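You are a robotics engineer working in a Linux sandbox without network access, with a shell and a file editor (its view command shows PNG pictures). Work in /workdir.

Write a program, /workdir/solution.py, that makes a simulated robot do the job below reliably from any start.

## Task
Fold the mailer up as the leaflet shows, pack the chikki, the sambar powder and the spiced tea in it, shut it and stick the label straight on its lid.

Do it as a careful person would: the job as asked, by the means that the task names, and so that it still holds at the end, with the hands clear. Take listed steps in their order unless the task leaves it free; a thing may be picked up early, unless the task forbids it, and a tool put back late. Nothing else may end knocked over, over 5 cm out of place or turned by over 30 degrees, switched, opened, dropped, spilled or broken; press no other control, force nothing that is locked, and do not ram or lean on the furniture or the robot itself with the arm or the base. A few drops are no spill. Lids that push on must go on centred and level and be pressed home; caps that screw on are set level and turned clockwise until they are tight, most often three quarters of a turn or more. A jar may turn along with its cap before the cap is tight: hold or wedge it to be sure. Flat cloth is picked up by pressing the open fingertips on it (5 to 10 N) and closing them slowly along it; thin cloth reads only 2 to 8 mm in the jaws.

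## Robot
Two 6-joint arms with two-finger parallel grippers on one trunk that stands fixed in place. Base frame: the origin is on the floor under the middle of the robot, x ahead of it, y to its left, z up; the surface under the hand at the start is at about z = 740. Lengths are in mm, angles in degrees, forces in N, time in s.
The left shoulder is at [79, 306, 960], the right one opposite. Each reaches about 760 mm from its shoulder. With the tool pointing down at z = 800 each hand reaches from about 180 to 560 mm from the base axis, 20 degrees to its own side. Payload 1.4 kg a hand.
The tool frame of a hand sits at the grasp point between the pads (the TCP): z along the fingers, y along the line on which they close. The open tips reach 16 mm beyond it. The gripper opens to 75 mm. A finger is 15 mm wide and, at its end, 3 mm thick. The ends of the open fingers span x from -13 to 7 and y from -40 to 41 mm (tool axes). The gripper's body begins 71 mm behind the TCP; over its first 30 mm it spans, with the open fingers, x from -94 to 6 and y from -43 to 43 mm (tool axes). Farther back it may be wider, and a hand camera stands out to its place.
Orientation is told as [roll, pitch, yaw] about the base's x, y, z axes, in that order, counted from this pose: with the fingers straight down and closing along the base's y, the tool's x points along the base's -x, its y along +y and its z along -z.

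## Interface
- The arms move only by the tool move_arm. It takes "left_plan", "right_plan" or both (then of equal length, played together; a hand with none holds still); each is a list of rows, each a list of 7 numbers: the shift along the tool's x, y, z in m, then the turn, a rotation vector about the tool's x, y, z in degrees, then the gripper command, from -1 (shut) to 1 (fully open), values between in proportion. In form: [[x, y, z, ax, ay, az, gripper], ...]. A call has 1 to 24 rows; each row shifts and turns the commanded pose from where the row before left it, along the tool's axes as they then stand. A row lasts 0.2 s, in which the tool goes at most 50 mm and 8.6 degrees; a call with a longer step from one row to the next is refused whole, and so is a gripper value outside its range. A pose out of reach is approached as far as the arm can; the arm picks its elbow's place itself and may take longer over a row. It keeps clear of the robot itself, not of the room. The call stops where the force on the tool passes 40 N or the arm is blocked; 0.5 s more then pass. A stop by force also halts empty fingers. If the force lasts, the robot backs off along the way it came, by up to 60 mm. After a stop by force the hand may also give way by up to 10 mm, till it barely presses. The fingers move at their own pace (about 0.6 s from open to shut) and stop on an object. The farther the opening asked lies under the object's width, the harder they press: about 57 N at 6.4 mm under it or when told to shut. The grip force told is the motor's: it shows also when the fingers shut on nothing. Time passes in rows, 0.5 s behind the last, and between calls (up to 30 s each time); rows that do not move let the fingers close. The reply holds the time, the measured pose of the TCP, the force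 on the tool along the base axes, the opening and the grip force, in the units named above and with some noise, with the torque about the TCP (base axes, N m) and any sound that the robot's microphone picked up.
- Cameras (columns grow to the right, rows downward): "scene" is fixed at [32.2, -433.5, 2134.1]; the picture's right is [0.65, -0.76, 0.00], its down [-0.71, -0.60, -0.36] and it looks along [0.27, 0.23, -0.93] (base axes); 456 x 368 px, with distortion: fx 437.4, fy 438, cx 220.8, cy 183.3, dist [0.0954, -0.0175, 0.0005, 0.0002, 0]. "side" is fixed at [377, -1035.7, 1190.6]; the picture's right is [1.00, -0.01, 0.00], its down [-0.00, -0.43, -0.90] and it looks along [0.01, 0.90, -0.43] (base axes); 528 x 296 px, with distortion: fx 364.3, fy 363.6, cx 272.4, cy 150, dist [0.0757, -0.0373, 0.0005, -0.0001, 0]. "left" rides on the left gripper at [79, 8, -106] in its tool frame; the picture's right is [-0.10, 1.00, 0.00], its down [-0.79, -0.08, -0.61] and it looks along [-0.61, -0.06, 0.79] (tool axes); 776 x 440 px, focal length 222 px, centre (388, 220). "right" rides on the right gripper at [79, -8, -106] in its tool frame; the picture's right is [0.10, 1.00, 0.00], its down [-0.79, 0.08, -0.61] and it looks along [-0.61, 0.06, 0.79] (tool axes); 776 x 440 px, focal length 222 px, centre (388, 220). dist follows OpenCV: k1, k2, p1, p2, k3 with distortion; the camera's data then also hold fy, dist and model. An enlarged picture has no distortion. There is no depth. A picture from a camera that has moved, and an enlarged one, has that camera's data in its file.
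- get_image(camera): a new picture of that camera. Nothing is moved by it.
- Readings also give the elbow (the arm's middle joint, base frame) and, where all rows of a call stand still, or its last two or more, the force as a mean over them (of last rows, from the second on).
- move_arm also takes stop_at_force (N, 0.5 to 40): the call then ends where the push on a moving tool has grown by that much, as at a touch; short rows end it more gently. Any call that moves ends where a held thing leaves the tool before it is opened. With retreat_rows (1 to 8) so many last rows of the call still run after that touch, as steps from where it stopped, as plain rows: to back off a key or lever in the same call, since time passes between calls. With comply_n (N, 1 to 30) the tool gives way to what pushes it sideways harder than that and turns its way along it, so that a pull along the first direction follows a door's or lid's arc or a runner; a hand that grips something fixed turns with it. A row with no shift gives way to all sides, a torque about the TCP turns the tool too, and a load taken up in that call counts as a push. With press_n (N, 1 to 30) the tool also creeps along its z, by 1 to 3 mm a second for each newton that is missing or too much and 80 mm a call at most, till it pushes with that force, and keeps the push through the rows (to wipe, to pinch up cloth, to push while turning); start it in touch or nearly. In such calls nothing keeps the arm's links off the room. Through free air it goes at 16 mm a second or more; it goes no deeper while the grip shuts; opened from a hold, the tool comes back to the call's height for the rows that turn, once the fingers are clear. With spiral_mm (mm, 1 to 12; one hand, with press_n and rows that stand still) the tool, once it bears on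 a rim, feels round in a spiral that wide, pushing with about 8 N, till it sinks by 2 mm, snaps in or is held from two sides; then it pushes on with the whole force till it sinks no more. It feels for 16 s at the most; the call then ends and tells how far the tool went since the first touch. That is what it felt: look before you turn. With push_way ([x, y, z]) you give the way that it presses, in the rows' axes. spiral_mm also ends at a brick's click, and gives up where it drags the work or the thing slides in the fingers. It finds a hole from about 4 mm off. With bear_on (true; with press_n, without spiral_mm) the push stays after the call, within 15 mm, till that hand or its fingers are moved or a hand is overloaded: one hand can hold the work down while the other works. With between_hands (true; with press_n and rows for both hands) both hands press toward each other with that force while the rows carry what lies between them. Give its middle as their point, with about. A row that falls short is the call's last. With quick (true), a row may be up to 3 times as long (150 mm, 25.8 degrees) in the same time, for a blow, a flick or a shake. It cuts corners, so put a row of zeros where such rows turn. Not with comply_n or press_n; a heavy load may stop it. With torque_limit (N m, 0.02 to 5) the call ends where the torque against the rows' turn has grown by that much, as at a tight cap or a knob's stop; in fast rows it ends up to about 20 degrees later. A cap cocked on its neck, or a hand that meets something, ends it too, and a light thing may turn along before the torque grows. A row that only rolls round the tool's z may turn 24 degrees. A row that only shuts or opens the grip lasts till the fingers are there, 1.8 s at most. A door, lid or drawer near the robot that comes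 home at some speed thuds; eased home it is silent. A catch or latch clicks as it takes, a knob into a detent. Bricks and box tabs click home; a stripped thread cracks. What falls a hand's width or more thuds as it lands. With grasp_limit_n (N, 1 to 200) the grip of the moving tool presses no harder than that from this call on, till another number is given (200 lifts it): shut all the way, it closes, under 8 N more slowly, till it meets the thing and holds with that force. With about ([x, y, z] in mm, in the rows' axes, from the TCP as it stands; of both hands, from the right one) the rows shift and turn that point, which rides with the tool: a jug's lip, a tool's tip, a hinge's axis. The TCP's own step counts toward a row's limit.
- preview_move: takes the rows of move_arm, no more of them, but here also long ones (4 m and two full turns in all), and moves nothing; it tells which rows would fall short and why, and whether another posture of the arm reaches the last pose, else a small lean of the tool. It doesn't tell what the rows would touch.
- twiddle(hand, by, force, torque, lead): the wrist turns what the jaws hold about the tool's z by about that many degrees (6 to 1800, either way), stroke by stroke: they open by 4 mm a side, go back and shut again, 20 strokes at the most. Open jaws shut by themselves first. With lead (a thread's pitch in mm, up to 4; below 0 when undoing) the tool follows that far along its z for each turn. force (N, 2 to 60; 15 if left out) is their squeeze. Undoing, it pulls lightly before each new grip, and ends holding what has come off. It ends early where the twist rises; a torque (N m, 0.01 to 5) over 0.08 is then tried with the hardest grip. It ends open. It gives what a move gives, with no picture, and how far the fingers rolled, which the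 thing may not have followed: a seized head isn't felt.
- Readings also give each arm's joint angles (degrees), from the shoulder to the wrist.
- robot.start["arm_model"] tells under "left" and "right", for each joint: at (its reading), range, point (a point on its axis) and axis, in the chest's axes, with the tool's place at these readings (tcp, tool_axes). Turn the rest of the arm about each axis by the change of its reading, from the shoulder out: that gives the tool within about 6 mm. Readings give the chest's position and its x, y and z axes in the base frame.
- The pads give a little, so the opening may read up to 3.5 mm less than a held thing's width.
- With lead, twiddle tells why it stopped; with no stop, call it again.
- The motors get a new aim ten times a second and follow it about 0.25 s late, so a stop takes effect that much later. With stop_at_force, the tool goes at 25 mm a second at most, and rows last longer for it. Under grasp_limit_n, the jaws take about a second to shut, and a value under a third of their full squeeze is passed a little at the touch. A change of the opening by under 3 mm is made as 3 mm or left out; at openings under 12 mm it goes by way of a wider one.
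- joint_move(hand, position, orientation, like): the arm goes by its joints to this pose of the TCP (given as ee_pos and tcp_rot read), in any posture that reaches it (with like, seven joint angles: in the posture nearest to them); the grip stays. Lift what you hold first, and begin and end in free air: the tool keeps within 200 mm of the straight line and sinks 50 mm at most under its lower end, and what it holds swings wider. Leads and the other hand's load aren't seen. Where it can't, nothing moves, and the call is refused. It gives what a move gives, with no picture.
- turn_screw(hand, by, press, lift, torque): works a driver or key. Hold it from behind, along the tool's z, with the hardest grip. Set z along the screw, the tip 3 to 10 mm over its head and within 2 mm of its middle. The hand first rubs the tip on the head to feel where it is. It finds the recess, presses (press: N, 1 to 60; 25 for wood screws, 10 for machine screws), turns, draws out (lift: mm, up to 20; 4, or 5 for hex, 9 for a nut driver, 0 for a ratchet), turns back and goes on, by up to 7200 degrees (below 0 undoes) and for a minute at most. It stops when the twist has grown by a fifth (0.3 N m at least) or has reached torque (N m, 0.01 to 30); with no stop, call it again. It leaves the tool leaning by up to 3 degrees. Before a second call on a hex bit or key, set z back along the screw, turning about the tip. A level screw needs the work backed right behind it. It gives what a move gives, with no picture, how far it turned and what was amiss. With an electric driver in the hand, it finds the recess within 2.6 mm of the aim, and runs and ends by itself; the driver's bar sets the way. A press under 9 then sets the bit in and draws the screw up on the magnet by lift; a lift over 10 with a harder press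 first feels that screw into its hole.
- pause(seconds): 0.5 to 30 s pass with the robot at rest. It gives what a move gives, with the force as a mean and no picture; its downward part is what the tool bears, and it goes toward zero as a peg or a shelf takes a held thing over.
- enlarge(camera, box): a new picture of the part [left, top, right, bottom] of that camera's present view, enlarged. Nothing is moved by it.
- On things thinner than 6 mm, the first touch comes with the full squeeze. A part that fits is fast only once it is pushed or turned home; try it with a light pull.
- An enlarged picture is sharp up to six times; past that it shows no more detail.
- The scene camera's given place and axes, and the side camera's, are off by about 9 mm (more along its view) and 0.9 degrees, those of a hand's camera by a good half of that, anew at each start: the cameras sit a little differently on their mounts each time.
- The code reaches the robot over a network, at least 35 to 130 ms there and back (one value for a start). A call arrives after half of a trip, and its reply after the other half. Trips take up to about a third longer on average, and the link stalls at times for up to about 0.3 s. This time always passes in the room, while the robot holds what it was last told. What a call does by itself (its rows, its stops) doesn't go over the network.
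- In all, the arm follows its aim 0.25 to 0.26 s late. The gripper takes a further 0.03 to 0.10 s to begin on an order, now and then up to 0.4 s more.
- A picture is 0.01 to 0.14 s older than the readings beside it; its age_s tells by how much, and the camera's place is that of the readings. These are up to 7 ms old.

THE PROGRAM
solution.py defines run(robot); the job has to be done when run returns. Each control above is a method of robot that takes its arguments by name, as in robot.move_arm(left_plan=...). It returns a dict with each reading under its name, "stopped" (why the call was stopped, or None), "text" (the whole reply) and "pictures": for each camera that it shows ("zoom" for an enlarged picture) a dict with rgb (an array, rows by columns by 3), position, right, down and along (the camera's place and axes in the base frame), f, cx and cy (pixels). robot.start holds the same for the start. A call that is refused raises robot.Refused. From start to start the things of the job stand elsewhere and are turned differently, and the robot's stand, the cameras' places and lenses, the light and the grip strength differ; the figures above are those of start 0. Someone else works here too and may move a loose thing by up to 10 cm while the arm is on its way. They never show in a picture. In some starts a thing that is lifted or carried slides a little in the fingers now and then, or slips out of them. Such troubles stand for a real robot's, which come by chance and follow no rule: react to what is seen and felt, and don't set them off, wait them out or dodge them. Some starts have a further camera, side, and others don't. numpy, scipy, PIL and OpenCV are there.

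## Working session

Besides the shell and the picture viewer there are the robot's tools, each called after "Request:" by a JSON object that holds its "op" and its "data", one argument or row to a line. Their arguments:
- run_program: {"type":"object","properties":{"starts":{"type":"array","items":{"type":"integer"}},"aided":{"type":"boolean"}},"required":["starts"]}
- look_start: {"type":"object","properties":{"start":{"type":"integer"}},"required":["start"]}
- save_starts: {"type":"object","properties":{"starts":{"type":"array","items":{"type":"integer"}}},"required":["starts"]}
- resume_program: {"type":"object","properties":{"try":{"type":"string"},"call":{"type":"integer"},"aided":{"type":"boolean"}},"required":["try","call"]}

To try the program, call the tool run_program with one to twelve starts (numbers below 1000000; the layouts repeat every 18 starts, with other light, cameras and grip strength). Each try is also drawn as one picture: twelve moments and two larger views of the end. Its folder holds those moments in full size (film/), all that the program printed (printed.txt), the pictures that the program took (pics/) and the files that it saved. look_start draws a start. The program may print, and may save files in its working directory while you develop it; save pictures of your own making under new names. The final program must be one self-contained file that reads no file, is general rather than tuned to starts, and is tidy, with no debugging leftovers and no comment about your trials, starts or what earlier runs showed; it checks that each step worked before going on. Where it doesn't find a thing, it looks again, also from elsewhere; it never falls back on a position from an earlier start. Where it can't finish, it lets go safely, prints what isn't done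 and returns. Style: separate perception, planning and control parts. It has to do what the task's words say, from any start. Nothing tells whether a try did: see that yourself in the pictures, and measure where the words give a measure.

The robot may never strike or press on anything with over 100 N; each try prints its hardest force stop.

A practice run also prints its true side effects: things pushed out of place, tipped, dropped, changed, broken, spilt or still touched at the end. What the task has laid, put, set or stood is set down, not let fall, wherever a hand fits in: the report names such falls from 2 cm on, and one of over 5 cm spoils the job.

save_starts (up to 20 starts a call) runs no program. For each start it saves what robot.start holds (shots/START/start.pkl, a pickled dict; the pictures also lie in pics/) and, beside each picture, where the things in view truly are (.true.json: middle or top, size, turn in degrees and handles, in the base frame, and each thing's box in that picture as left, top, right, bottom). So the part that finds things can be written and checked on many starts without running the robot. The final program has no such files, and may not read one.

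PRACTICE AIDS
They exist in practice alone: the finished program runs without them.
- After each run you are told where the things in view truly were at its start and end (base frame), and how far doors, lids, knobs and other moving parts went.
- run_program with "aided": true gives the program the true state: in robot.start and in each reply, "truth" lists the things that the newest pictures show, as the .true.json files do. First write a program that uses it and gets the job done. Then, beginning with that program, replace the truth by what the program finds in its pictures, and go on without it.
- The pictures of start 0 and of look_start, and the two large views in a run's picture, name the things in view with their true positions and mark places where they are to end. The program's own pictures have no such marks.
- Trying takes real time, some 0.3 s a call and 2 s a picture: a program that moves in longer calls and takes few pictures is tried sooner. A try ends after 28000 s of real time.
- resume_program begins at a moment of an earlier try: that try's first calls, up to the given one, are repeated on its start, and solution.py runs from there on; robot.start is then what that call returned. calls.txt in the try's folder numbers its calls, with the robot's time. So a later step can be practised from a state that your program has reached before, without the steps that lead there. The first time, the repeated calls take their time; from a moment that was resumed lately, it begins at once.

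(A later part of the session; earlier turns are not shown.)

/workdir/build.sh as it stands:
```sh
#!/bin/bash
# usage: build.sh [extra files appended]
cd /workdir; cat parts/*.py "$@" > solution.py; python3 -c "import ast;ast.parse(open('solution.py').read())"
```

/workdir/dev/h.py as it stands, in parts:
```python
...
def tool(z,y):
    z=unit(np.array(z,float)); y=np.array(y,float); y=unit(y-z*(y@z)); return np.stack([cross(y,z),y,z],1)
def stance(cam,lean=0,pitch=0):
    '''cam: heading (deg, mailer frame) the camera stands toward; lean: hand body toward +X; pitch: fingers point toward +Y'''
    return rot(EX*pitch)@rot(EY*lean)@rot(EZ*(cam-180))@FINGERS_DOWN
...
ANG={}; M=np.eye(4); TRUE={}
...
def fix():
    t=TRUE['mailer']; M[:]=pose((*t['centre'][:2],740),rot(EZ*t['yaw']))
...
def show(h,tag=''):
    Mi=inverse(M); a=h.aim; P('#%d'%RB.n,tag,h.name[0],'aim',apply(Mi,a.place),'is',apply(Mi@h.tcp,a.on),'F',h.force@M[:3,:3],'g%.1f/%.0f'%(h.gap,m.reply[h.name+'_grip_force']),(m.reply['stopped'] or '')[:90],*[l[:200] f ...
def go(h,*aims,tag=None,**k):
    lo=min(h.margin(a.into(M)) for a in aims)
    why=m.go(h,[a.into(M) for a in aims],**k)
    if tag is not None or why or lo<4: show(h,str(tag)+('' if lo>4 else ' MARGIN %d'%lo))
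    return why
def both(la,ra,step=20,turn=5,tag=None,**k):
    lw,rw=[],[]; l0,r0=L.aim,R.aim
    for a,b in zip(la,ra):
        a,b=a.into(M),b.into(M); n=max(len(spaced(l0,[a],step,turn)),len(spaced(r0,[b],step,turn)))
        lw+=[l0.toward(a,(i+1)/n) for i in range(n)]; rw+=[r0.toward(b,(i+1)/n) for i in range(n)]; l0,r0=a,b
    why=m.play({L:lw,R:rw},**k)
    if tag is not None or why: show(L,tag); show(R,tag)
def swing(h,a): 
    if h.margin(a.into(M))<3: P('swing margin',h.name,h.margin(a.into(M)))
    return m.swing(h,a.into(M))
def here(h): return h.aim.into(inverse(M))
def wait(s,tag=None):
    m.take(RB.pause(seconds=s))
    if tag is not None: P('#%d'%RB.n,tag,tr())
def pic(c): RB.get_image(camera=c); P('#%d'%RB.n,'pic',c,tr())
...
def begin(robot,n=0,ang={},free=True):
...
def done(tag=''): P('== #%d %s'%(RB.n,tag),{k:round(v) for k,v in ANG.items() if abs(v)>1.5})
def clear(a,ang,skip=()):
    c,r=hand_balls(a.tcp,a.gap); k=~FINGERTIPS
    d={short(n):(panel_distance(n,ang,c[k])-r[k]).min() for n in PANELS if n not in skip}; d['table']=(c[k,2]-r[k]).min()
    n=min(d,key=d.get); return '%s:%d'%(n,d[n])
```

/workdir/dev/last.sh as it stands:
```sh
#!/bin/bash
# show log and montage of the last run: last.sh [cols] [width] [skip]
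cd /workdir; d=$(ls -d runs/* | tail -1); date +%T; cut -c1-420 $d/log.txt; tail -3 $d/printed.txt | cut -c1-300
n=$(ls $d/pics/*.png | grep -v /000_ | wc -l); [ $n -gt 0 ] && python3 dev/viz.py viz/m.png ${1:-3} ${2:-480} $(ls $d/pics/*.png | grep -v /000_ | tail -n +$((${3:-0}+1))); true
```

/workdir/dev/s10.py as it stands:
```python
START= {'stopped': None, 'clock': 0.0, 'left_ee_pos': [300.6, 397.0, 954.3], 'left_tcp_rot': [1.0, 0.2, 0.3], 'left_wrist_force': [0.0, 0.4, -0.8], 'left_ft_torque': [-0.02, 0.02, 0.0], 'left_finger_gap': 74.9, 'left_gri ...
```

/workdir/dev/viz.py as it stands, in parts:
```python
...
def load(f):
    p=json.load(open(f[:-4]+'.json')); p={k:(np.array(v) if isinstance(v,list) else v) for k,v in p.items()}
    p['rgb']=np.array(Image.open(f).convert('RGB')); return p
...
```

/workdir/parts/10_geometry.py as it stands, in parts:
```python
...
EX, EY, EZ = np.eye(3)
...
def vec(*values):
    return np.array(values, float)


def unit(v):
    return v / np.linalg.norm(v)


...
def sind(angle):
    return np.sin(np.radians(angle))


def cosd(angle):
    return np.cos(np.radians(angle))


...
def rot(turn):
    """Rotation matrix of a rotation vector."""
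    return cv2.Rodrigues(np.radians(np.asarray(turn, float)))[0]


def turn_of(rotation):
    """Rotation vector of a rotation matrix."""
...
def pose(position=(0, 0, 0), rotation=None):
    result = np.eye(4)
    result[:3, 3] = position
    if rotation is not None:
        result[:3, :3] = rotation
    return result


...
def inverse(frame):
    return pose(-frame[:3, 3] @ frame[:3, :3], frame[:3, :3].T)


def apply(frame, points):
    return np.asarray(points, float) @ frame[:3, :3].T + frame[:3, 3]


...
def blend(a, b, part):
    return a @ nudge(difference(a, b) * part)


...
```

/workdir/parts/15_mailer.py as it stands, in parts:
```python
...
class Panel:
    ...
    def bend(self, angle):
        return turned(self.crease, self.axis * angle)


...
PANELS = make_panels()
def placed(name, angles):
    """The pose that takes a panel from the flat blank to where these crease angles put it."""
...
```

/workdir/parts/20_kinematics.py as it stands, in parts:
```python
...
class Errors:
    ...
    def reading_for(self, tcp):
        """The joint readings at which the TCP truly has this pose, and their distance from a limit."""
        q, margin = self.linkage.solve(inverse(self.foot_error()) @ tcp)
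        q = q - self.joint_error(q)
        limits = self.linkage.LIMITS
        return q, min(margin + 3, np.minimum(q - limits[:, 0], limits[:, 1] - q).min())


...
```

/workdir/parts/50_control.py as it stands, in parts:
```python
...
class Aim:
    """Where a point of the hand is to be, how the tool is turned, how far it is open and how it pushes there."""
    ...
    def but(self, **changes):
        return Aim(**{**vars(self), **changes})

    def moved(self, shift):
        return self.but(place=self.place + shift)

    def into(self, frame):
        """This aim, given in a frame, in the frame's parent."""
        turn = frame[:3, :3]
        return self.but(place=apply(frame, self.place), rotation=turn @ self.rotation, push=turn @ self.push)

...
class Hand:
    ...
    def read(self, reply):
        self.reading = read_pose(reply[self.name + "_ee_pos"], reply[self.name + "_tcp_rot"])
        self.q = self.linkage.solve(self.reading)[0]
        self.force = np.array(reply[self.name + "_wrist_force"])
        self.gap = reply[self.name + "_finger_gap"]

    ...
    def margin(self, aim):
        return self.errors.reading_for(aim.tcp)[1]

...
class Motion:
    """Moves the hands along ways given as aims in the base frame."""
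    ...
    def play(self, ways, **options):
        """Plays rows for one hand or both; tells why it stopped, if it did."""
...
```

Request:
{"op": "run_program", "data": {
  "starts": [10],
  "aided": true
}}

```text
start 10: the program ran to its end; ended at 32 s after 19 calls; force stops 0; side effects: none; picture: runs/022_start10/film.png
truly, at the start (base frame, mm): mailer middle [391.0, -20.0, 741.0], turned -73.0 degrees; chikki middle [373.0, -516.0, 749.0], turned -139.0 degrees; mailer inside top [395.0, -19.0, 743.0], turned -73.0 degrees; sambar powder middle [370.0, 331.0, 751.0], turned 179.0 degrees; spiced tea middle [294.0, -304.0, 751.0], turned -154.0 degrees; label middle [545.0, -311.0, 815.0], turned -74.0 degrees; mailer right front ear middle [341.0, -162.0, 741.0], turned to -0.0 degrees (shut 90.0, open 0.0); mailer right wall top middle [439.0, -178.0, 741.0], turned to 0.0 degrees (shut 90.0, open 0.0); mailer right inner wall middle [449.0, -210.0, 741.0], turned to 0.0 degrees (shut 90.0, open 0.0); mailer right outer wall middle [429.0, -144.0, 741.0], turned to -0.0 degrees (shut 90.0, open 0.0); mailer left inner wall middle [333.0, 170.0, 741.0], turned to 0.0 degrees (shut 90.0, open 0.0); mailer front wall middle [304.0, -46.0, 741.0], turned to 0.0 degrees (shut 90.0, open 0.0); mailer left wall top middle [343.0, 138.0, 741.0], turned to 0.0 degrees (shut 90.0, open 0.0); mailer right back ear middle [511.0, -110.0, 741.0], turned to 0.0 degrees (shut 90.0, open 0.0); label feeder middle [581.0, -300.0, 777.0], turned -74.0 degrees; mailer left outer wall middle [353.0, 104.0, 741.0], turned to -0.0 degrees (shut 90.0, open 0.0)
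truly, at the end (base frame, mm): mailer middle [366.0, -6.0, 742.0], turned -84.0 degrees; chikki middle [373.0, -516.0, 749.0], turned -139.0 degrees; mailer inside top [370.0, -5.0, 743.0], turned -84.0 degrees; sambar powder middle [370.0, 331.0, 751.0], turned 179.0 degrees; spiced tea middle [294.0, -304.0, 751.0], turned -154.0 degrees; label middle [545.0, -311.0, 815.0], turned -74.0 degrees; mailer left outer wall middle [352.0, 124.0, 742.0], turned to 0.0 degrees (shut 90.0, open 0.0); mailer right outer wall middle [381.0, -135.0, 742.0], turned to -0.0 degrees (shut 90.0, open 0.0); mailer left wall top middle [348.0, 158.0, 742.0], turned to 0.2 degrees (shut 90.0, open 0.0); mailer right wall top middle [385.0, -169.0, 742.0], turned to 0.2 degrees (shut 90.0, open 0.0); mailer left inner wall middle [344.0, 192.0, 742.0], turned to -0.0 degrees (shut 90.0, open 0.0); mailer right front ear middle [291.0, -136.0, 742.0], turned to 0.0 degrees (shut 90.0, open 0.0); mailer right inner wall middle [389.0, -203.0, 742.0], turned to -0.0 degrees (shut 90.0, open 0.0); mailer left back ear middle [441.0, 125.0, 742.0], turned to 0.0 degrees (shut 90.0, open 0.0); mailer left front ear middle [264.0, 105.0, 742.0], turned to 0.0 degrees (shut 90.0, open 0.0); mailer right back ear middle [469.0, -116.0, 742.0], turned to 0.0 degrees (shut 90.0, open 0.0)
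truly, parts that move: mailer right front ear turns from 90 (shut) to 0 (open) degrees: -0 at the start, -0 to -0 on the way, 0 at the end; mailer right wall top turns from 90 (shut) to 0 (open) degrees: 0 at the start, 0 to 0.2 on the way, 0.2 at the end; mailer right inner wall turns from 90 (shut) to 0 (open) degrees: 0 at the start, 0 to 0 on the way, -0 at the end; mailer right outer wall turns from 90 (shut) to 0 (open) degrees: -0 at the start, -0 to -0 on the way, -0 at the end; mailer left inner wall turns from 90 (shut) to 0 (open) degrees: 0 at the start, 0 to 0 on the way, -0 at the end; mailer front wall turns from 90 (shut) to 0 (open) degrees: 0 at the start, 0 to 0 on the way, 0 at the end; mailer left wall top turns from 90 (shut) to 0 (open) degrees: 0 at the start, 0 to 0.2 on the way, 0.2 at the end; mailer right back ear turns from 90 (shut) to 0 (open) degrees: 0 at the start, 0 to 0 on the way, 0 at the end
```

```bash
cd /workdir && dev/last.sh; tail -3 $(ls -d runs/* | tail -1)/calls.txt | cut -c1-150
```

```text
08:49:36
#3 pic scene M[391, -20, 741] y-73.0 t0 
#6 press l aim [-125.   10.    3.] is [-126.3    6.6    3.7] F [-1.9  0.   7.7] g40.2/0  M[391, -20, 741] y-73.0 t0 
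#6 press r aim [125.  10.   3.] is [125.    8.5   3.8] F [ 2.  -0.7  5.6] g39.5/0  M[391, -20, 741] y-73.0 t0 
#7 drag l aim [-147.2   15.2    3. ] is [-140.1   14.4    4.3] F [4.7 2.4 1.8] g40.2/0  M[385, -12, 741] y-76.0 t0 
#7 drag r aim [ 99.8 -23.9   3. ] is [106.9 -15.1   5.1] F [-0.2  3.2  3.6] g39.5/0  M[385, -12, 741] y-76.0 t0 
#8 up l aim [-147.2   15.2   33. ] is [-142.6   14.8   34.4] F [ 2.9  3.5 -1.8] g40.2/0  M[385, -12, 742] y-76.0 t0 
#8 up r aim [ 99.8 -23.9  33. ] is [101.7 -20.8  33. ] F [ 0.   1.8 -2.1] g39.5/0  M[385, -12, 742] y-76.0 t0 
#11 press l aim [-125.   10.    3.] is [-125.8    8.3    3.7] F [1.2 0.3 9.2] g40.2/0  M[385, -12, 741] y-76.0 t0 
#11 press r aim [125.  10.   3.] is [125.8   8.9   3.5] F [ 0.1 -4.8  7.7] g39.5/0  M[385, -12, 741] y-76.0 t0 
#12 drag l aim [-139.     8.9    3. ] is [-136.4    8.3    3.8] F [-0.7 -1.9  4.8] g40.2/0  M[372, -8, 741] y-81.0 t0 
#12 drag r aim [103.6 -51.6   3. ] is [107.5 -41.8   4.5] F [0.1 0.9 4.2] g39.5/0  M[372, -8, 741] y-81.0 t0 
#13 up l aim [-139.     8.9   33. ] is [-136.     8.6   33.1] F [ 0.6  1.3 -2.7] g40.2/0  M[372, -8, 741] y-81.0 t0 
#13 up r aim [103.6 -51.6  33. ] is [106.3 -47.8  34.7] F [ 0.2  0.6 -1. ] g39.5/0  M[372, -8, 741] y-81.0 t0 
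#16 press l aim [-125.   10.    3.] is [-125.3    9.3    3.7] F [0.6 0.2 7.8] g40.2/0  M[372, -8, 741] y-81.0 t0 
#16 press r aim [125.  10.   3.] is [126.1   7.9   3.8] F [-0.  -2.2  6. ] g39.5/0  M[372, -8, 741] y-81.0 t0 
#17 drag l aim [-133.2    9.     3. ] is [-130.3    9.8    4.2] F [1.8 1.1 1.2] g40.2/0  M[366, -6, 741] y-83.0 t0 
#17 drag r aim [113.7 -30.2   3. ] is [117.7 -18.6   4.9] F [ 1.4 -0.3  2.4] g39.5/0  M[366, -6, 741] y-83.0 t0 
#18 up l aim [-133.2    9.    33. ] is [-132.3    9.1   34.2] F [-0.2  0.  -0.9] g40.2/0  M[366, -6, 742] y-84.0 t0 
#18 up r aim [113.7 -30.2  33. ] is [116.4 -26.7  34.3] F [ 0.1  0.9 -2.4] g39.5/0  M[366, -6, 742] y-84.0 t0 
#19 pic scene M[366, -6, 742] y-84.0 t0 
== #19  {}
17 30.8 s move_arm
18 32.2 s move_arm
19 32.3 s get_image
```

```bash
cd /workdir && cat dev/truth.py | head -30; python3 - <<'EOF'
import pickle
for i in range(18):
    st=pickle.load(open(f'shots/{i}/start.pkl','rb'))
    import json,glob
    T={}
    for f in glob.glob(f'shots/{i}/**/*.true.json',recursive=True):
        j=json.load(open(f))
        for t in (j if isinstance(j,list) else j.get('things',j)): T[t['name']]=t
    print(i,list(st['pictures']),' '.join('%s(%d,%d,%d)'%(k[:7],*T[k]['centre'][:2],T[k]['yaw']) for k in ('mailer','label feeder','chikki','sambar powder','spiced tea') if k in T),[k for k in T if 'mailer' not in k and k not in ('label','label feeder','chikki','sambar powder','spiced tea')])
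EOF
```

```text
import json,os,numpy as np
def things(s):
    seen={}
    for c in ['scene','right','left','side']:
        f='/workdir/shots/%d/pics/000_%s.true.json'%(s,c)
        if not os.path.exists(f): continue
        for t in json.load(open(f))['things']: seen[t['name']]=t
    return seen
0 ['scene', 'right', 'left', 'side'] mailer(430,-55,-78) label f(614,-310,-78) chikki(466,-539,-163) sambar (387,283,-107) spiced (400,-350,-130) []
1 ['scene', 'right', 'left', 'side'] mailer(424,-67,-70) chikki(374,-493,-108) sambar (593,218,149) spiced (491,-373,-46) []
2 ['scene', 'right', 'left', 'side'] mailer(270,41,-51) chikki(422,-293,-40) sambar (458,418,-103) spiced (253,-197,-26) []
3 ['scene', 'right', 'left', 'side'] mailer(389,-1,-39) chikki(419,-432,-17) sambar (328,332,81) spiced (372,-272,-99) []
4 ['scene', 'right', 'left', 'side'] mailer(424,96,-89) label f(595,-228,-80) chikki(410,-355,-132) sambar (544,401,-81) spiced (351,-229,-136) []
5 ['scene', 'right', 'left', 'side'] mailer(373,136,-107) chikki(305,-264,180) sambar (371,499,-101) spiced (342,-162,143) []
6 ['scene', 'right', 'left', 'side'] mailer(399,138,-125) label f(455,-297,-82) chikki(264,-294,94) sambar (282,369,-91) spiced (569,-153,-112) []
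7 ['scene', 'right', 'left', 'side'] mailer(401,96,-104) chikki(601,-348,-152) sambar (580,301,-51) spiced (480,-154,-28) []
8 ['scene', 'right', 'left', 'side'] mailer(387,-25,-71) chikki(401,-484,68) sambar (386,279,-55) spiced (585,-240,-62) []
9 ['scene', 'right', 'left', 'side'] mailer(360,124,-100) chikki(529,-251,-88) sambar (586,450,4) spiced (407,-238,9) []
10 ['scene', 'right', 'left', 'side'] mailer(391,-20,-73) label f(581,-300,-74) chikki(373,-516,-139) sambar (370,331,179) spiced (294,-304,-154) []
11 ['scene', 'right', 'left', 'side'] mailer(364,174,-95) label f(569,-189,-98) chikki(455,-329,-60) sambar (303,474,44) spiced (362,-221,-166) []
12 ['scene', 'right', 'left', 'side'] mailer(461,86,27) chikki(450,-237,-107) sambar (554,445,28) spiced (365,-136,0) []
13 ['scene', 'right', 'left', 'side'] mailer(480,123,-80) chikki(467,-385,-79) sambar (532,389,172) spiced (414,-177,25) []
14 ['scene', 'right', 'left', 'side'] mailer(255,18,-88) label f(458,-254,-110) chikki(308,-394,10) sambar (368,337,66) spiced (561,-397,-14) []
15 ['scene', 'right', 'left', 'side'] mailer(444,128,-117) chikki(377,-312,164) sambar (583,437,-77) spiced (447,-220,79) []
16 ['scene', 'right', 'left', 'side'] mailer(331,86,-53) label f(533,-248,-94) chikki(584,-456,71) sambar (335,400,62) spiced (352,-316,-145) []
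17 ['scene', 'right', 'left', 'side'] mailer(362,86,-88) chikki(309,-382,-14) sambar (442,472,53) spiced (512,-350,-102) []
```

```bash
cd /workdir && cat > dev/off.py <<'EOF'
import glob,os
os.chdir('/workdir/viz')
for f in sorted(glob.glob('/workdir/parts/*.py'))+['/workdir/dev/s10.py','/workdir/dev/h.py']: exec(open(f).read())
m=Motion(type('S',(),{'start':START})); L,R=m.hands
def at(x,y,yaw): M[:]=pose((x,y,740),rot(EZ*yaw))
def mg(h,a): return round(h.margin(a.into(M)))
def qq(h,a): return h.errors.reading_for(a.into(M).tcp)[0].round()
EOF
cat > dev/ops.py <<'EOF'
def shove(goal,N=3):
    G=inverse(M)@goal; A={};C={}
    for h in m.hands:
        s=-h.sign; e=1 if apply(G,(s*155,0,0))[1]<0 else -1
        C[h]=Aim((s*156,e*64,0),stance(90+90*h.sign,s*5),0,(0,0,16)); A[h]=C[h].moved((s*12,e*12,0))
        swing(h,A[h].moved((0,0,60)))
    both(*[[A[h].moved((0,0,8)),A[h].moved((0,0,0)),A[h].but(push=(0,0,-N))] for h in m.hands],step=10,tag='press')
    n=int(np.linalg.norm(G[:3,3])/10+abs(turn_of(G[:3,:3])[2])/4)+1
    ways=[]
    for h in m.hands:
        w=[A[h]]+[C[h].into(blend(np.eye(4),G,i/n)) for i in range(n+1)]
        d=[unit(b.place-a.place) for a,b in zip(w,w[1:])]; d.append(d[-1])
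        ways.append([a.but(push=vec(0,0,-N)+0.5*N*e) for a,e in zip(w,d)])
    both(*ways,tag='drag')
    both(*[[w[-1].but(push=(0,0,0)).moved((0,0,3)),w[-1].but(push=(0,0,0)).moved((0,0,30))] for w in ways],tag='up'); fix()
def clamp_aim(name,along,width,inset,flip,lean=0,tilt=-3):
    p=PANELS[name]; gap=width-inset+8; parent=placed(p.parent,ANG)
    Rt=rot(p.axis*tilt)@rot(p.out*lean)@tool((0,0,-1),-p.out*flip)
    A=p.crease+p.axis*along+p.out*inset+EZ*1.5
    def at_(th,g,force,dz=0,onA=1):
        g=gap+g if g is not None else 0
        a=Aim(A,Rt,g,(0,flip*(width-inset)/2 if g==0 else flip*g/2,16)).into(parent@p.bend(th))
        on=a.on*vec(1,onA,1); a=a.but(on=on,place=apply(a.tcp,on))
        return a.but(push=(0,0,-force)).moved((0,0,dz))
    return at_
def clamp(h,at_,top,lim=12,press=12):
    swing(h,at_(0,0,0,70)); go(h,at_(0,0,0,10))
    go(h,at_(0,0,0,-1),at_(0,0,press,0,0.6),step=4,tag='press')
    m.play({h:[at_(0,None,press,0,0.7).into(M)]*7},grasp_limit_n=lim); show(h,'shut')
    go(h,*[at_(t,None,press) for t in np.linspace(0,top,int(top/4)+1)],tag='rock')
def unclamp(h,at_,top):
    go(h,at_(top,None,0),at_(top,None,0,4),at_(top,8,0,12),at_(top-12,8,0,30),at_(top-20,8,0,60),step=20,turn=5,grasp_limit_n=200,tag='off')
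def wing_grip(s,back,lid,gap,lean=55,cam=1,spot=(115,185)):
    # tool in the lid's plane, coming from the side
    z=vec(-s*sind(lean),-cosd(lean),0); Rt=tool(z,EZ); 
    if Rt[1,0]*cam<0: Rt=tool(z,-EZ)
    return Aim((s*spot[0],spot[1],1.5),Rt,gap,(0,0,6)).into(placed('lid',{'back':back,'lid':lid}))
EOF
cat > /tmp/a.py <<'EOF'
exec(open('/workdir/dev/off.py').read()); exec(open('/workdir/dev/ops.py').read())
for pos in ((350,0,-90),(375,0,-90),(375,30,-75)):
  at(*pos); print(pos)
  for flip in (1,-1):
    for h,al in ((L,-122),(R,122)):
      a=clamp_aim('back',al,59.3,4,flip); print(' clamp',h.name,flip,[(mg(h,a(t,0,0)),clear(a(t,0,0),{'back':t},['back ear'])) for t in (0,30,50,60)])
  for h,s in ((L,-1),(R,1)):
    for cam in (1,-1):
      for lean in (40,55,70):
        print(' grip',h.name,cam,lean,[(mg(h,wing_grip(s,b,l,0,lean,cam)),clear(wing_grip(s,b,l,g,lean,cam),{'back':b,'lid':l,'front':16},[('wing',s)])) for b,l,g in ((55,-5,40),(90,0,0),(146,-40,0),(146,-60,0))])
EOF
python3 /tmp/a.py
```

```text
(350, 0, -90)
 clamp left 1 [(9, 'w-:16'), (6, 'o-:15'), (7, 'o-:10'), (9, 'o-:6')]
 clamp right 1 [(37, 'w+:15'), (59, 'w+:15'), (42, 'o+:10'), (36, 'o+:6')]
 clamp left -1 [(37, 'w-:15'), (59, 'w-:15'), (42, 'o-:10'), (36, 'o-:6')]
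 clamp right -1 [(9, 'w+:16'), (6, 'o+:15'), (7, 'o+:10'), (9, 'o+:6')]
 grip left 1 40 [(-27, 'lid:36'), (19, 'lid:29'), (17, 'lid:29'), (18, 'lid:29')]
 grip left 1 55 [(-6, 'lid:39'), (23, 'lid:32'), (21, 'lid:32'), (22, 'lid:32')]
 grip left 1 70 [(6, 'table:26'), (18, 'lid:34'), (19, 'i-:23'), (18, 'i-:31')]
 grip left -1 40 [(-26, 'flap:16'), (50, 'flap:3'), (32, 'flap:3'), (49, 'flap:3')]
 grip left -1 55 [(-24, 'lid:30'), (35, 'lid:20'), (27, 'lid:20'), (34, 'lid:20')]
 grip left -1 70 [(-10, 'lid:35'), (19, 'lid:27'), (22, 'lid:27'), (19, 'lid:27')]
 grip right 1 40 [(-27, 'lid:36'), (19, 'lid:29'), (17, 'lid:29'), (18, 'lid:29')]
 grip right 1 55 [(-6, 'lid:39'), (23, 'lid:32'), (21, 'lid:32'), (22, 'lid:32')]
 grip right 1 70 [(6, 'table:26'), (18, 'lid:34'), (19, 'i+:23'), (18, 'i+:31')]
 grip right -1 40 [(-26, 'flap:16'), (50, 'flap:3'), (32, 'flap:3'), (49, 'flap:3')]
 grip right -1 55 [(-24, 'lid:30'), (35, 'lid:20'), (27, 'lid:20'), (34, 'lid:20')]
 grip right -1 70 [(-10, 'lid:35'), (19, 'lid:27'), (22, 'lid:27'), (19, 'lid:27')]
(375, 0, -90)
 clamp left 1 [(10, 'w-:16'), (8, 'o-:15'), (9, 'o-:10'), (11, 'o-:6')]
 clamp right 1 [(29, 'w+:15'), (60, 'w+:15'), (46, 'o+:10'), (40, 'o+:6')]
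 clamp left -1 [(29, 'w-:15'), (60, 'w-:15'), (46, 'o-:10'), (40, 'o-:6')]
 clamp right -1 [(10, 'w+:16'), (8, 'o+:15'), (9, 'o+:10'), (11, 'o+:6')]
 grip left 1 40 [(-27, 'lid:36'), (20, 'lid:29'), (18, 'lid:29'), (19, 'lid:29')]
 grip left 1 55 [(-24, 'lid:39'), (23, 'lid:32'), (22, 'lid:32'), (22, 'lid:32')]
 grip left 1 70 [(-2, 'table:26'), (18, 'lid:34'), (18, 'i-:23'), (18, 'i-:31')]
 grip left -1 40 [(-34, 'flap:16'), (47, 'flap:3'), (37, 'flap:3'), (49, 'flap:3')]
 grip left -1 55 [(-24, 'lid:30'), (34, 'lid:20'), (33, 'lid:20'), (34, 'lid:20')]
 grip left -1 70 [(-20, 'lid:35'), (19, 'lid:27'), (21, 'lid:27'), (19, 'lid:27')]
 grip right 1 40 [(-27, 'lid:36'), (20, 'lid:29'), (18, 'lid:29'), (19, 'lid:29')]
 grip right 1 55 [(-24, 'lid:39'), (23, 'lid:32'), (22, 'lid:32'), (22, 'lid:32')]
 grip right 1 70 [(-2, 'table:26'), (18, 'lid:34'), (18, 'i+:23'), (18, 'i+:31')]
 grip right -1 40 [(-34, 'flap:16'), (47, 'flap:3'), (37, 'flap:3'), (49, 'flap:3')]
 grip right -1 55 [(-24, 'lid:30'), (34, 'lid:20'), (33, 'lid:20'), (34, 'lid:20')]
 grip right -1 70 [(-20, 'lid:35'), (19, 'lid:27'), (21, 'lid:27'), (19, 'lid:27')]
(375, 30, -75)
 clamp left 1 [(1, 'w-:16'), (-5, 'o-:15'), (-5, 'o-:10'), (-3, 'o-:6')]
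 clamp right 1 [(7, 'w+:15'), (48, 'w+:15'), (46, 'o+:10'), (41, 'o+:6')]
 clamp left -1 [(42, 'w-:15'), (57, 'w-:15'), (42, 'o-:10'), (38, 'o-:6')]
 clamp right -1 [(17, 'w+:16'), (19, 'o+:15'), (20, 'o+:10'), (21, 'o+:6')]
 grip left 1 40 [(4, 'lid:36'), (8, 'lid:29'), (2, 'lid:29'), (4, 'lid:29')]
 grip left 1 55 [(15, 'lid:39'), (8, 'lid:32'), (4, 'lid:32'), (5, 'lid:32')]
 grip left 1 70 [(7, 'table:26'), (1, 'lid:34'), (-1, 'i-:23'), (-4, 'i-:31')]
 grip left -1 40 [(-15, 'flap:16'), (53, 'flap:3'), (25, 'flap:3'), (46, 'flap:3')]
 grip left -1 55 [(7, 'lid:30'), (38, 'lid:20'), (16, 'lid:20'), (36, 'lid:20')]
 grip left -1 70 [(13, 'lid:35'), (23, 'lid:27'), (11, 'lid:27'), (23, 'lid:27')]
 grip right 1 40 [(-52, 'lid:36'), (30, 'lid:29'), (33, 'lid:29'), (32, 'lid:29')]
 grip right 1 55 [(-41, 'lid:39'), (30, 'lid:32'), (32, 'lid:32'), (34, 'lid:32')]
 grip right 1 70 [(-33, 'table:26'), (19, 'lid:34'), (17, 'i+:23'), (20, 'i+:31')]
 grip right -1 40 [(-70, 'flap:16'), (29, 'flap:3'), (37, 'flap:3'), (35, 'flap:3')]
 grip right -1 55 [(-61, 'lid:30'), (29, 'lid:20'), (30, 'lid:20'), (30, 'lid:20')]
 grip right -1 70 [(-52, 'lid:35'), (18, 'lid:27'), (16, 'lid:27'), (18, 'lid:27')]
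```

```bash
cd /workdir && cat >> dev/ops.py <<'EOF'
def wing_grip(s,back,lid,gap,fold=15,lean=62,cam=1,spot=(106,166)):
    z=vec(-s*sind(lean),-cosd(lean),0); Rt=tool(z,EZ); 
    if Rt[1,0]*cam<0: Rt=tool(z,-EZ)
    return Aim((s*spot[0],spot[1],1.5),Rt,gap,(0,0,6)).into(placed(('wing',s),{'back':back,'lid':lid,('wing',s):fold}))
EOF
cat > /tmp/a.py <<'EOF'
exec(open('/workdir/dev/off.py').read()); exec(open('/workdir/dev/ops.py').read())
for pos in ((350,0,-90),(375,0,-90),(375,0,-82)):
  at(*pos); print(pos)
  for h,s in ((L,-1),):
    for cam in (1,-1):
      for lean in (50,62):
       for fold in (12,25):
        print(' grip',h.name,cam,lean,fold,[(mg(h,wing_grip(s,b,l,0,fold,lean,cam)),clear(wing_grip(s,b,l,g,fold,lean,cam),{'back':b,'lid':l,'front':16,('wing',s):fold},[('wing',s)])) for b,l,g in ((60,0,40),(90,0,0),(146,-40,0),(146,-60,0))])
EOF
python3 /tmp/a.py
cat > dev/e2.py <<'EOF'
def run(robot):
    begin(robot); pic('scene')
    shove(pose((355,0,740),rot(EZ*-85)))
    pic('scene'); done('shoved')
    a=clamp_aim('front',-50,62.3,2,1); clamp(R,a,36); wait(3); unclamp(R,a,36); fix()
    swing(R,Aim((120,0,150),stance(0,20),0)); done('front')
    a=clamp_aim('back',122,59.3,2,1); clamp(R,a,60); pic('left'); pic('side')
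    th=ANG['back']
    if th<40: return
    g=lambda b,l,gap: wing_grip(-1,b,l,gap)
    g0=g(th,-4,60); swing(L,g0.moved(-g0.rotation[:,2]*90)); pic('left'); go(L,g0,tag='fork'); pic('left')
    go(L,g0.but(gap=0),g0.but(gap=0),g0.but(gap=0),tag='grip',grasp_limit_n=200)
    unclamp(R,a,60); fix()
    hold=Aim((190,0,3),stance(0,30),75,(7,0,16))
    swing(R,hold.moved((0,0,50))); go(R,hold.moved((0,0,10))); go(R,hold.moved((0,0,-1)),hold.but(push=(0,0,-14)),step=4,tag='hold'); done('held')
    for b,l in ((75,-4),(90,-6),(110,-15),(130,-30),(146,-42)):
        go(L,g(b,l,0),step=10,tag=(b,l)); pic('side')
    wait(6,'w')
    go(L,g(130,-35,0),g(110,-28,0),g(92,-22,0),step=10,tag='back')
    g1=g(92,-22,50); go(L,g1,g1,g1.moved(-g1.rotation[:,2]*80),tag='off'); pic('side'); pic('left'); done()
EOF
./build.sh dev/s10.py dev/h.py dev/ops.py dev/e2.py
```

```text
(350, 0, -90)
 grip left 1 50 12 [(2, 'lid:31'), (0, 'lid:22'), (-2, 'lid:22'), (-2, 'lid:22')]
 grip left 1 50 25 [(-19, 'lid:31'), (-20, 'lid:22'), (-21, 'lid:22'), (-23, 'lid:22')]
 grip left 1 62 12 [(-4, 'be-:32'), (-5, 'lid:24'), (-5, 'i-:11'), (-6, 'lid:24')]
 grip left 1 62 25 [(-27, 'be-:30'), (-26, 'lid:24'), (-26, 'table:8'), (-29, 'lid:24')]
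 grip left -1 50 12 [(27, 'flap:19'), (45, 'flap:7'), (20, 'flap:7'), (41, 'flap:7')]
 grip left -1 50 25 [(44, 'flap:19'), (42, 'flap:6'), (13, 'flap:6'), (32, 'flap:6')]
 grip left -1 62 12 [(28, 'lid:26'), (34, 'lid:14'), (15, 'lid:14'), (33, 'lid:14')]
 grip left -1 62 25 [(38, 'lid:26'), (33, 'lid:14'), (8, 'lid:14'), (23, 'lid:14')]
(375, 0, -90)
 grip left 1 50 12 [(2, 'lid:31'), (1, 'lid:22'), (-1, 'lid:22'), (-1, 'lid:22')]
 grip left 1 50 25 [(-18, 'lid:31'), (-19, 'lid:22'), (-20, 'lid:22'), (-21, 'lid:22')]
 grip left 1 62 12 [(-3, 'be-:32'), (-4, 'lid:24'), (-4, 'i-:11'), (-5, 'lid:24')]
 grip left 1 62 25 [(-26, 'be-:30'), (-26, 'lid:24'), (-25, 'table:8'), (-28, 'lid:24')]
 grip left -1 50 12 [(20, 'flap:19'), (45, 'flap:7'), (26, 'flap:7'), (45, 'flap:7')]
 grip left -1 50 25 [(36, 'flap:19'), (49, 'flap:6'), (18, 'flap:6'), (38, 'flap:6')]
 grip left -1 62 12 [(28, 'lid:26'), (34, 'lid:14'), (21, 'lid:14'), (34, 'lid:14')]
 grip left -1 62 25 [(37, 'lid:26'), (39, 'lid:14'), (13, 'lid:14'), (29, 'lid:14')]
(375, 0, -82)
 grip left 1 50 12 [(-8, 'lid:31'), (-10, 'lid:22'), (-12, 'lid:22'), (-14, 'lid:22')]
 grip left 1 50 25 [(-28, 'lid:31'), (-29, 'lid:22'), (-30, 'lid:22'), (-34, 'lid:22')]
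 grip left 1 62 12 [(-17, 'be-:32'), (-17, 'lid:24'), (-17, 'i-:11'), (-21, 'lid:24')]
 grip left 1 62 25 [(-38, 'be-:30'), (-35, 'lid:24'), (-33, 'table:8'), (-40, 'lid:24')]
 grip left -1 50 12 [(38, 'flap:19'), (48, 'flap:7'), (19, 'flap:7'), (38, 'flap:7')]
 grip left -1 50 25 [(46, 'flap:19'), (41, 'flap:6'), (14, 'flap:6'), (31, 'flap:6')]
 grip left -1 62 12 [(29, 'lid:26'), (39, 'lid:14'), (14, 'lid:14'), (29, 'lid:14')]
 grip left -1 62 25 [(40, 'lid:26'), (31, 'lid:14'), (7, 'lid:14'), (21, 'lid:14')]
```

Request:
{"op": "run_program", "data": {
  "starts": [10],
  "aided": true
}}

```text
start 10: the program ran to its end; ended at 59 s after 26 calls; force stops 0; side effects: none; picture: runs/023_start10/film.png
truly, at the start (base frame, mm): mailer middle [391.0, -20.0, 741.0], turned -73.0 degrees; chikki middle [373.0, -516.0, 749.0], turned -139.0 degrees; mailer inside top [395.0, -19.0, 743.0], turned -73.0 degrees; sambar powder middle [370.0, 331.0, 751.0], turned 179.0 degrees; spiced tea middle [294.0, -304.0, 751.0], turned -154.0 degrees; label middle [545.0, -311.0, 815.0], turned -74.0 degrees; mailer right front ear middle [341.0, -162.0, 741.0], turned to -0.0 degrees (shut 90.0, open 0.0); mailer right wall top middle [439.0, -178.0, 741.0], turned to 0.0 degrees (shut 90.0, open 0.0); mailer right inner wall middle [449.0, -210.0, 741.0], turned to 0.0 degrees (shut 90.0, open 0.0); mailer right outer wall middle [429.0, -144.0, 741.0], turned to -0.0 degrees (shut 90.0, open 0.0); mailer left inner wall middle [333.0, 170.0, 741.0], turned to 0.0 degrees (shut 90.0, open 0.0); mailer front wall middle [304.0, -46.0, 741.0], turned to 0.0 degrees (shut 90.0, open 0.0); mailer left wall top middle [343.0, 138.0, 741.0], turned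 to 0.0 degrees (shut 90.0, open 0.0); mailer right back ear middle [511.0, -110.0, 741.0], turned to 0.0 degrees (shut 90.0, open 0.0); label feeder middle [581.0, -300.0, 777.0], turned -74.0 degrees; mailer left outer wall middle [353.0, 104.0, 741.0], turned to -0.0 degrees (shut 90.0, open 0.0)
truly, at the end (base frame, mm): mailer middle [358.0, -8.0, 741.0], turned -84.0 degrees; chikki middle [373.0, -516.0, 749.0], turned -139.0 degrees; mailer inside top [362.0, -8.0, 743.0], turned -84.0 degrees; sambar powder middle [370.0, 331.0, 751.0], turned 179.0 degrees; spiced tea middle [294.0, -304.0, 751.0], turned -154.0 degrees; label middle [545.0, -311.0, 815.0], turned -74.0 degrees; mailer right back ear middle [460.0, -119.0, 742.0], turned to -0.0 degrees (shut 90.0, open 0.0); mailer left front ear middle [256.0, 103.0, 742.0], turned to 0.3 degrees (shut 90.0, open 0.0); mailer left wall top middle [340.0, 156.0, 742.0], turned to 0.0 degrees (shut 90.0, open 0.0); mailer right outer wall middle [372.0, -137.0, 742.0], turned to 0.0 degrees (shut 90.0, open 0.0); mailer left outer wall middle [344.0, 121.0, 742.0], turned to 0.0 degrees (shut 90.0, open 0.0); mailer left inner wall middle [336.0, 190.0, 742.0], turned to -0.0 degrees (shut 90.0, open 0.0); mailer right wall top middle [376.0, -172.0, 742.0], turned to 0.2 degrees (shut 90.0, open 0.0); mailer right lid wing middle [549.0, -98.0, 742.0], turned to 0.0 degrees (shut 90.0, open 0.0); mailer right inner wall middle [379.0, -206.0, 742.0], turned to -0.0 degrees (shut 90.0, open 0.0); mailer back wall middle [448.0, 2.0, 742.0], turned to 0.1 degrees (shut 90.0, open 0.0)
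truly, parts that move: mailer right front ear turns from 90 (shut) to 0 (open) degrees: -0 at the start, -0 to 0.1 on the way, 0.1 at the end; mailer right wall top turns from 90 (shut) to 0 (open) degrees: 0 at the start, 0 to 0.2 on the way, 0.2 at the end; mailer right inner wall turns from 90 (shut) to 0 (open) degrees: 0 at the start, 0 to 0 on the way, -0 at the end; mailer right outer wall turns from 90 (shut) to 0 (open) degrees: -0 at the start, -0 to 0.1 on the way, 0 at the end; mailer left inner wall turns from 90 (shut) to 0 (open) degrees: 0 at the start, 0 to 0 on the way, -0 at the end; mailer front wall turns from 90 (shut) to 0 (open) degrees: 0 at the start, 0 to 0 on the way, 0 at the end; mailer left wall top turns from 90 (shut) to 0 (open) degrees: 0 at the start, 0 to 0 on the way, 0 at the end; mailer right back ear turns from 90 (shut) to 0 (open) degrees: 0 at the start, 0 to 0 on the way, -0 at the end
```

```bash
cd /workdir && dev/last.sh
```

```text
08:54:02
#3 pic scene M[391, -20, 741] y-73.0 t0 
#6 press l aim [-168.  -76.    0.] is [-169.5  -79.7    1.7] F [-1.4 -0.4  7.7] g0.0/40  M[391, -20, 741] y-73.0 t0 
#6 press r aim [168.  76.   0.] is [168.4  73.9   1.9] F [ 0.8 -1.7  4.7] g0.0/44  M[391, -20, 741] y-73.0 t0 
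#7 drag l aim [-195.5  -58.7    0. ] is [-189.3  -63.1    2.1] F [ 1.3 -0.9  5.5] g0.0/41  M[365, -7, 742] y-83.0 t0 
#7 drag r aim [136.2   1.6   0. ] is [142.8  11.2   2. ] F [2.  3.6 2.7] g0.0/44  M[365, -7, 742] y-83.0 t0 
#8 up l aim [-195.5  -58.7   30. ] is [-191.5  -60.2   29.8] F [ 2.2  1.2 -1.8] g0.0/41  M[360, -6, 741] y-84.0 t0 
#8 up r aim [136.2   1.6  30. ] is [139.5   5.4  30.9] F [ 0.6  3.6 -2.3] g0.0/44  M[360, -6, 741] y-84.0 t0 
#9 pic scene M[360, -6, 741] y-84.0 t0 
== #9 shoved {}
swing margin right -7.146275093827143
#12 None MARGIN -7 r aim [ 50. -61.  13.] is [ 45.6 -67.5  11.6] F [ 0.1 -0.7  1. ] g68.2/0  M[360, -6, 741] y-84.0 t0 
#13 press MARGIN -7 r aim [ 50.  -74.6   2.3] is [ 50.7 -83.    3.1] F [ 0.5  3.7 14.6] g68.2/0  M[360, -6, 741] y-84.0 t0 
#14 shut r aim [ 50.  -70.    2.5] is [ 51.2 -77.7   2.9] F [ 1.  -1.6 15.5] g54.9/10  M[359, -6, 742] y-84.0 t0 
#15 rock MARGIN -6 r aim [ 50.  -59.7   3.9] is [ 50.8 -57.3  -5.4] F [ 1.  -3.   9.5] g19.9/0  M[356, -7, 742] y-85.0 t0 
#17 off MARGIN -1 r aim [ 50.  -60.5  63.5] is [ 47.8 -64.5  63.5] F [-1.7  2.6 -1.1] g74.9/0  M[355, -7, 742] y-85.0 t0 
== #19 front {}
#22 press r aim [122.   74.    2.3] is [122.1  71.9   3.6] F [-0.9 -0.5 12. ] g64.8/0  M[355, -7, 742] y-85.0 t0 
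#23 shut r aim [122.   69.6   2.6] is [122.2  71.6   2.8] F [-0.8  2.  12.1] g54.9/10  M[356, -8, 742] y-85.0 t0 
#24 rock r aim [124.   81.7  26.3] is [124.   81.7  26.3] F [ 0.8 -3.1  1.2] g35.3/0 stopped in row 7 (right hand): the held thing left the tool; the commanded pose is now the M[358, -8, 741] y-84.0 t0 
#25 pic left M[358, -8, 741] y-84.0 t0 
#26 pic side M[358, -8, 741] y-84.0 t0 
```

```bash
cd /workdir && cat >> dev/ops.py <<'EOF'
def hold(h,x,y,N=20,lean=32,gap=75):
    s=-h.sign; a=Aim((x,y,3),stance(90-90*s,s*lean),gap,(7,0,16))
    swing(h,a.moved((0,0,90))); go(h,a.moved((0,0,10))); go(h,a.moved((0,0,0)),a.but(push=(0,0,-N)),step=4,tag='hold')
def unhold(h,up=90):
    a=here(h).but(push=(0,0,0)); go(h,a.moved((0,0,2)),a.moved((0,0,up)))
def edge_aim(name,along,width,flip,gap=50,lag=lambda t:12+0.4*t,lean=lambda t:0):
    p=PANELS[name]; parent=placed(p.parent,ANG)
    def at_(th,H=0,out=0,dz=0,N=0,over=0):
        Rt=rot(p.axis*(th-lag(th)))@rot(p.out*lean(th))@tool((0,0,-1),-p.out*flip)
        e=apply(p.bend(th),p.crease+p.axis*along+p.out*width-EZ*1.5)+Rt[:,2]*over
        inward=-apply(pose(rotation=p.bend(th)[:3,:3]),p.out)
        f=-p.out*H*cosd(th/2)-EZ*N
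        return Aim(e+p.out*out+EZ*dz,Rt,gap,(0,-flip*gap/2,16),f).into(parent)
    return at_
def edge_lift(h,a,top,H=5,N=3,tags=()):
    swing(h,a(0,0,9,60)); go(h,a(0,0,9,10)); go(h,a(0,0,9,0),a(0,0,9,0,N),step=4,tag='down')
    go(h,a(0,N*.6,5,0,N),a(0,H+N*.6,0,0,N),a(0,H+N*.6,0,0,N),step=3,tag='edge')
    last=0
    for t1 in (*tags,top):
        go(h,*[a(t,H) for t in np.linspace(last,t1,int((t1-last)/4)+2)],tag=t1); last=t1
EOF
cat > dev/e2.py <<'EOF'
def run(robot):
    begin(robot,9); pic('scene'); fix()
    hold(R,15,-45,22)
    a=edge_aim('back',122,59.3,-1,lean=lambda t:-min(t*.4,20))
    edge_lift(L,a,90,tags=(8,20,40,65)); pic('side'); wait(4,'w')
    go(L,a(90,0),a(70,0),a(55,0),tag='rel'); b=here(L); go(L,b.moved((-60,0,30)),tag='out'); pic('side'); pic('left'); done()
EOF
cat > /tmp/a.py <<'EOF'
exec(open('/workdir/dev/off.py').read()); exec(open('/workdir/dev/ops.py').read())
at(360,-6,-84)
print(PANELS['back'].axis)
for sg in (1,-1):
  a=edge_aim('back',-122,59.3,-1,lean=lambda t:sg*min(t*.4,20))
  for t in (0,20,40,65,90): print(t,mg(L,a(t)),clear(a(t),{'back':t}),a(t).place,a(t).rotation[:,0],a(t).rotation[:,2])
EOF
python3 /tmp/a.py
```

```text
[1. 0. 0.]
0 23 w-:14 [-122.   118.3    0. ] [-1.  0.  0.] [ 0.  -0.2 -1. ]
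20 32 w-:9 [-122.   115.2   20.4] [-1.   0.   0.1] [-0.1  0.  -1. ]
40 38 w-:4 [-122.   105.4   38.5] [-1.  -0.1  0.3] [-0.3  0.2 -0.9]
65 49 w-:0 [-122.    85.4   54.6] [-0.9 -0.2  0.3] [-0.3  0.4 -0.8]
90 42 w-:-1 [-122.    60.5   60.8] [-0.9 -0.2  0.3] [-0.3  0.6 -0.7]
0 23 w-:14 [-122.   118.3    0. ] [-1.  0.  0.] [ 0.  -0.2 -1. ]
20 47 w-:14 [-122.   115.2   20.4] [-1.   0.  -0.1] [ 0.1  0.  -1. ]
40 61 w-:13 [-122.   105.4   38.5] [-1.   0.1 -0.3] [ 0.3  0.2 -0.9]
65 41 w-:9 [-122.    85.4   54.6] [-0.9  0.2 -0.3] [ 0.3  0.4 -0.8]
90 26 w-:6 [-122.    60.5   60.8] [-0.9  0.2 -0.3] [ 0.3  0.6 -0.7]
```

```bash
cd /workdir && sed -i "s/edge_aim('back',122/edge_aim('back',-122/" dev/e2.py && ./build.sh dev/s10.py dev/h.py dev/ops.py dev/e2.py
```

```text
(no output)
```

Request:
{"op": "resume_program", "data": {
  "try": "023_start10",
  "call": 9,
  "aided": true
}}

```text
start 10: the program ran to its end; ended at 48 s after 21 calls; force stops 0; side effects: parcel is still touched; parcel front is still touched; picture: runs/024_start10/film.png
truly, at the start (base frame, mm): mailer middle [391.0, -20.0, 741.0], turned -73.0 degrees; chikki middle [373.0, -516.0, 749.0], turned -139.0 degrees; mailer inside top [395.0, -19.0, 743.0], turned -73.0 degrees; sambar powder middle [370.0, 331.0, 751.0], turned 179.0 degrees; spiced tea middle [294.0, -304.0, 751.0], turned -154.0 degrees; label middle [545.0, -311.0, 815.0], turned -74.0 degrees; mailer right front ear middle [341.0, -162.0, 741.0], turned to -0.0 degrees (shut 90.0, open 0.0); mailer right wall top middle [439.0, -178.0, 741.0], turned to 0.0 degrees (shut 90.0, open 0.0); mailer right inner wall middle [449.0, -210.0, 741.0], turned to 0.0 degrees (shut 90.0, open 0.0); mailer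 right outer wall middle [429.0, -144.0, 741.0], turned to -0.0 degrees (shut 90.0, open 0.0); mailer left inner wall middle [333.0, 170.0, 741.0], turned to 0.0 degrees (shut 90.0, open 0.0); mailer front wall middle [304.0, -46.0, 741.0], turned to 0.0 degrees (shut 90.0, open 0.0); mailer left wall top middle [343.0, 138.0, 741.0], turned to 0.0 degrees (shut 90.0, open 0.0); mailer right back ear middle [511.0, -110.0, 741.0], turned to 0.0 degrees (shut 90.0, open 0.0); label feeder middle [581.0, -300.0, 777.0], turned -74.0 degrees; mailer left outer wall middle [353.0, 104.0, 741.0], turned to -0.0 degrees (shut 90.0, open 0.0)
truly, at the end (base frame, mm): mailer middle [360.0, -6.0, 741.0], turned -84.0 degrees; chikki middle [373.0, -516.0, 749.0], turned -139.0 degrees; mailer inside top [364.0, -6.0, 743.0], turned -84.0 degrees; sambar powder middle [370.0, 331.0, 751.0], turned 179.0 degrees; spiced tea middle [294.0, -304.0, 751.0], turned -154.0 degrees; label middle [545.0, -311.0, 815.0], turned -74.0 degrees; mailer front wall middle [270.0, -15.0, 741.0], turned to 0.0 degrees (shut 90.0, open 0.0); mailer left inner wall middle [340.0, 192.0, 742.0], turned to -0.0 degrees (shut 90.0, open 0.0); mailer left wall top middle [343.0, 158.0, 742.0], turned to -0.0 degrees (shut 90.0, open 0.0); mailer left back ear middle [436.0, 124.0, 742.0], turned to 0.1 degrees (shut 90.0, open 0.0); mailer right front ear middle [283.0, -136.0, 741.0], turned to 0.0 degrees (shut 90.0, open 0.0); mailer left outer wall middle [347.0, 123.0, 741.0], turned to 0.0 degrees (shut 90.0, open 0.0); mailer right outer wall middle [373.0, -135.0, 742.0], turned to 0.1 degrees (shut 90.0, open 0.0); mailer back wall middle [450.0, 3.0, 741.0], turned to -0.0 degrees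 (shut 90.0, open 0.0); mailer left front ear middle [259.0, 106.0, 742.0], turned to 0.3 degrees (shut 90.0, open 0.0); mailer right wall top middle [377.0, -170.0, 742.0], turned to 0.2 degrees (shut 90.0, open 0.0)
truly, parts that move: mailer right front ear turns from 90 (shut) to 0 (open) degrees: -0 at the start, -0 to -0 on the way, 0 at the end; mailer right wall top turns from 90 (shut) to 0 (open) degrees: 0 at the start, 0 to 0.2 on the way, 0.2 at the end; mailer right inner wall turns from 90 (shut) to 0 (open) degrees: 0 at the start, 0 to 0 on the way, -0 at the end; mailer right outer wall turns from 90 (shut) to 0 (open) degrees: -0 at the start, -0 to 0.1 on the way, 0.1 at the end; mailer left inner wall turns from 90 (shut) to 0 (open) degrees: 0 at the start, 0 to 0 on the way, -0 at the end; mailer front wall turns from 90 (shut) to 0 (open) degrees: 0 at the start, 0 to 0 on the way, 0 at the end; mailer left wall top turns from 90 (shut) to 0 (open) degrees: 0 at the start, 0 to 0 on the way, -0 at the end; mailer right back ear turns from 90 (shut) to 0 (open) degrees: 0 at the start, 0 to 0 on the way, 0 at the end
```

```bash
cd /workdir && dev/last.sh
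```

```text
08:58:46
#12 pic scene M[360, -6, 741] y-84.0 t0 
#15 hold r aim [ 15. -45.   3.] is [ 19.7 -51.6   0.1] F [ 0.4 -1.1 24.3] g74.5/0  M[360, -6, 741] y-84.0 t0 
#18 down l aim [-122.   127.3    0. ] is [-119.7  127.1    0.9] F [-3.4 -4.4  5. ] g49.7/0  M[360, -6, 741] y-84.0 t0 
#19 edge l aim [-122.   118.3    0. ] is [-119.8  114.9    1.8] F [1.6 7.8 3.8] g50.0/3  M[360, -6, 741] y-84.0 t0 
#20 8 l aim [-122.   117.9    8.3] is [-119.7  116.2    4.5] F [ 3.5  9.7 -3.9] g50.0/3  M[360, -6, 741] y-84.0 t0 be-=3
#21 20 l aim [-122.   115.2   20.4] is [-130.    78.7    9. ] F [ 0.3  1.9 -1.2] g49.7/0  M[360, -6, 741] y-84.0 t0 
#22 40 l aim [-122.   105.4   38.5] is [-128.3   70.3   22.2] F [ 1.6  2.4 -1.4] g49.7/0  M[360, -6, 741] y-84.0 t0 
#23 65 l aim [-122.    85.4   54.6] is [-127.9   59.9   36.9] F [ 0.4  1.5 -0.3] g49.7/0  M[360, -6, 741] y-84.0 t0 
#24 90 l aim [-122.    60.5   60.8] is [-125.9   45.5   45.9] F [0.8 1.  1. ] g49.7/0  M[360, -6, 741] y-84.0 t0 
#25 pic side M[360, -6, 741] y-84.0 t0 
#26 w M[360, -6, 741] y-84.0 t0 
#27 rel l aim [-122.    94.2   49.2] is [-123.2   92.8   48.2] F [-1.9 -2.6 -0.4] g49.7/0  M[360, -6, 741] y-84.0 t0 
#28 out l aim [-182.    94.2   79.2] is [-183.2   92.1   80.8] F [ 1.2  1.9 -0.9] g49.7/0  M[360, -6, 741] y-84.0 t0 
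#29 pic side M[360, -6, 741] y-84.0 t0 
#30 pic left M[360, -6, 741] y-84.0 t0 
== #30  {}
```

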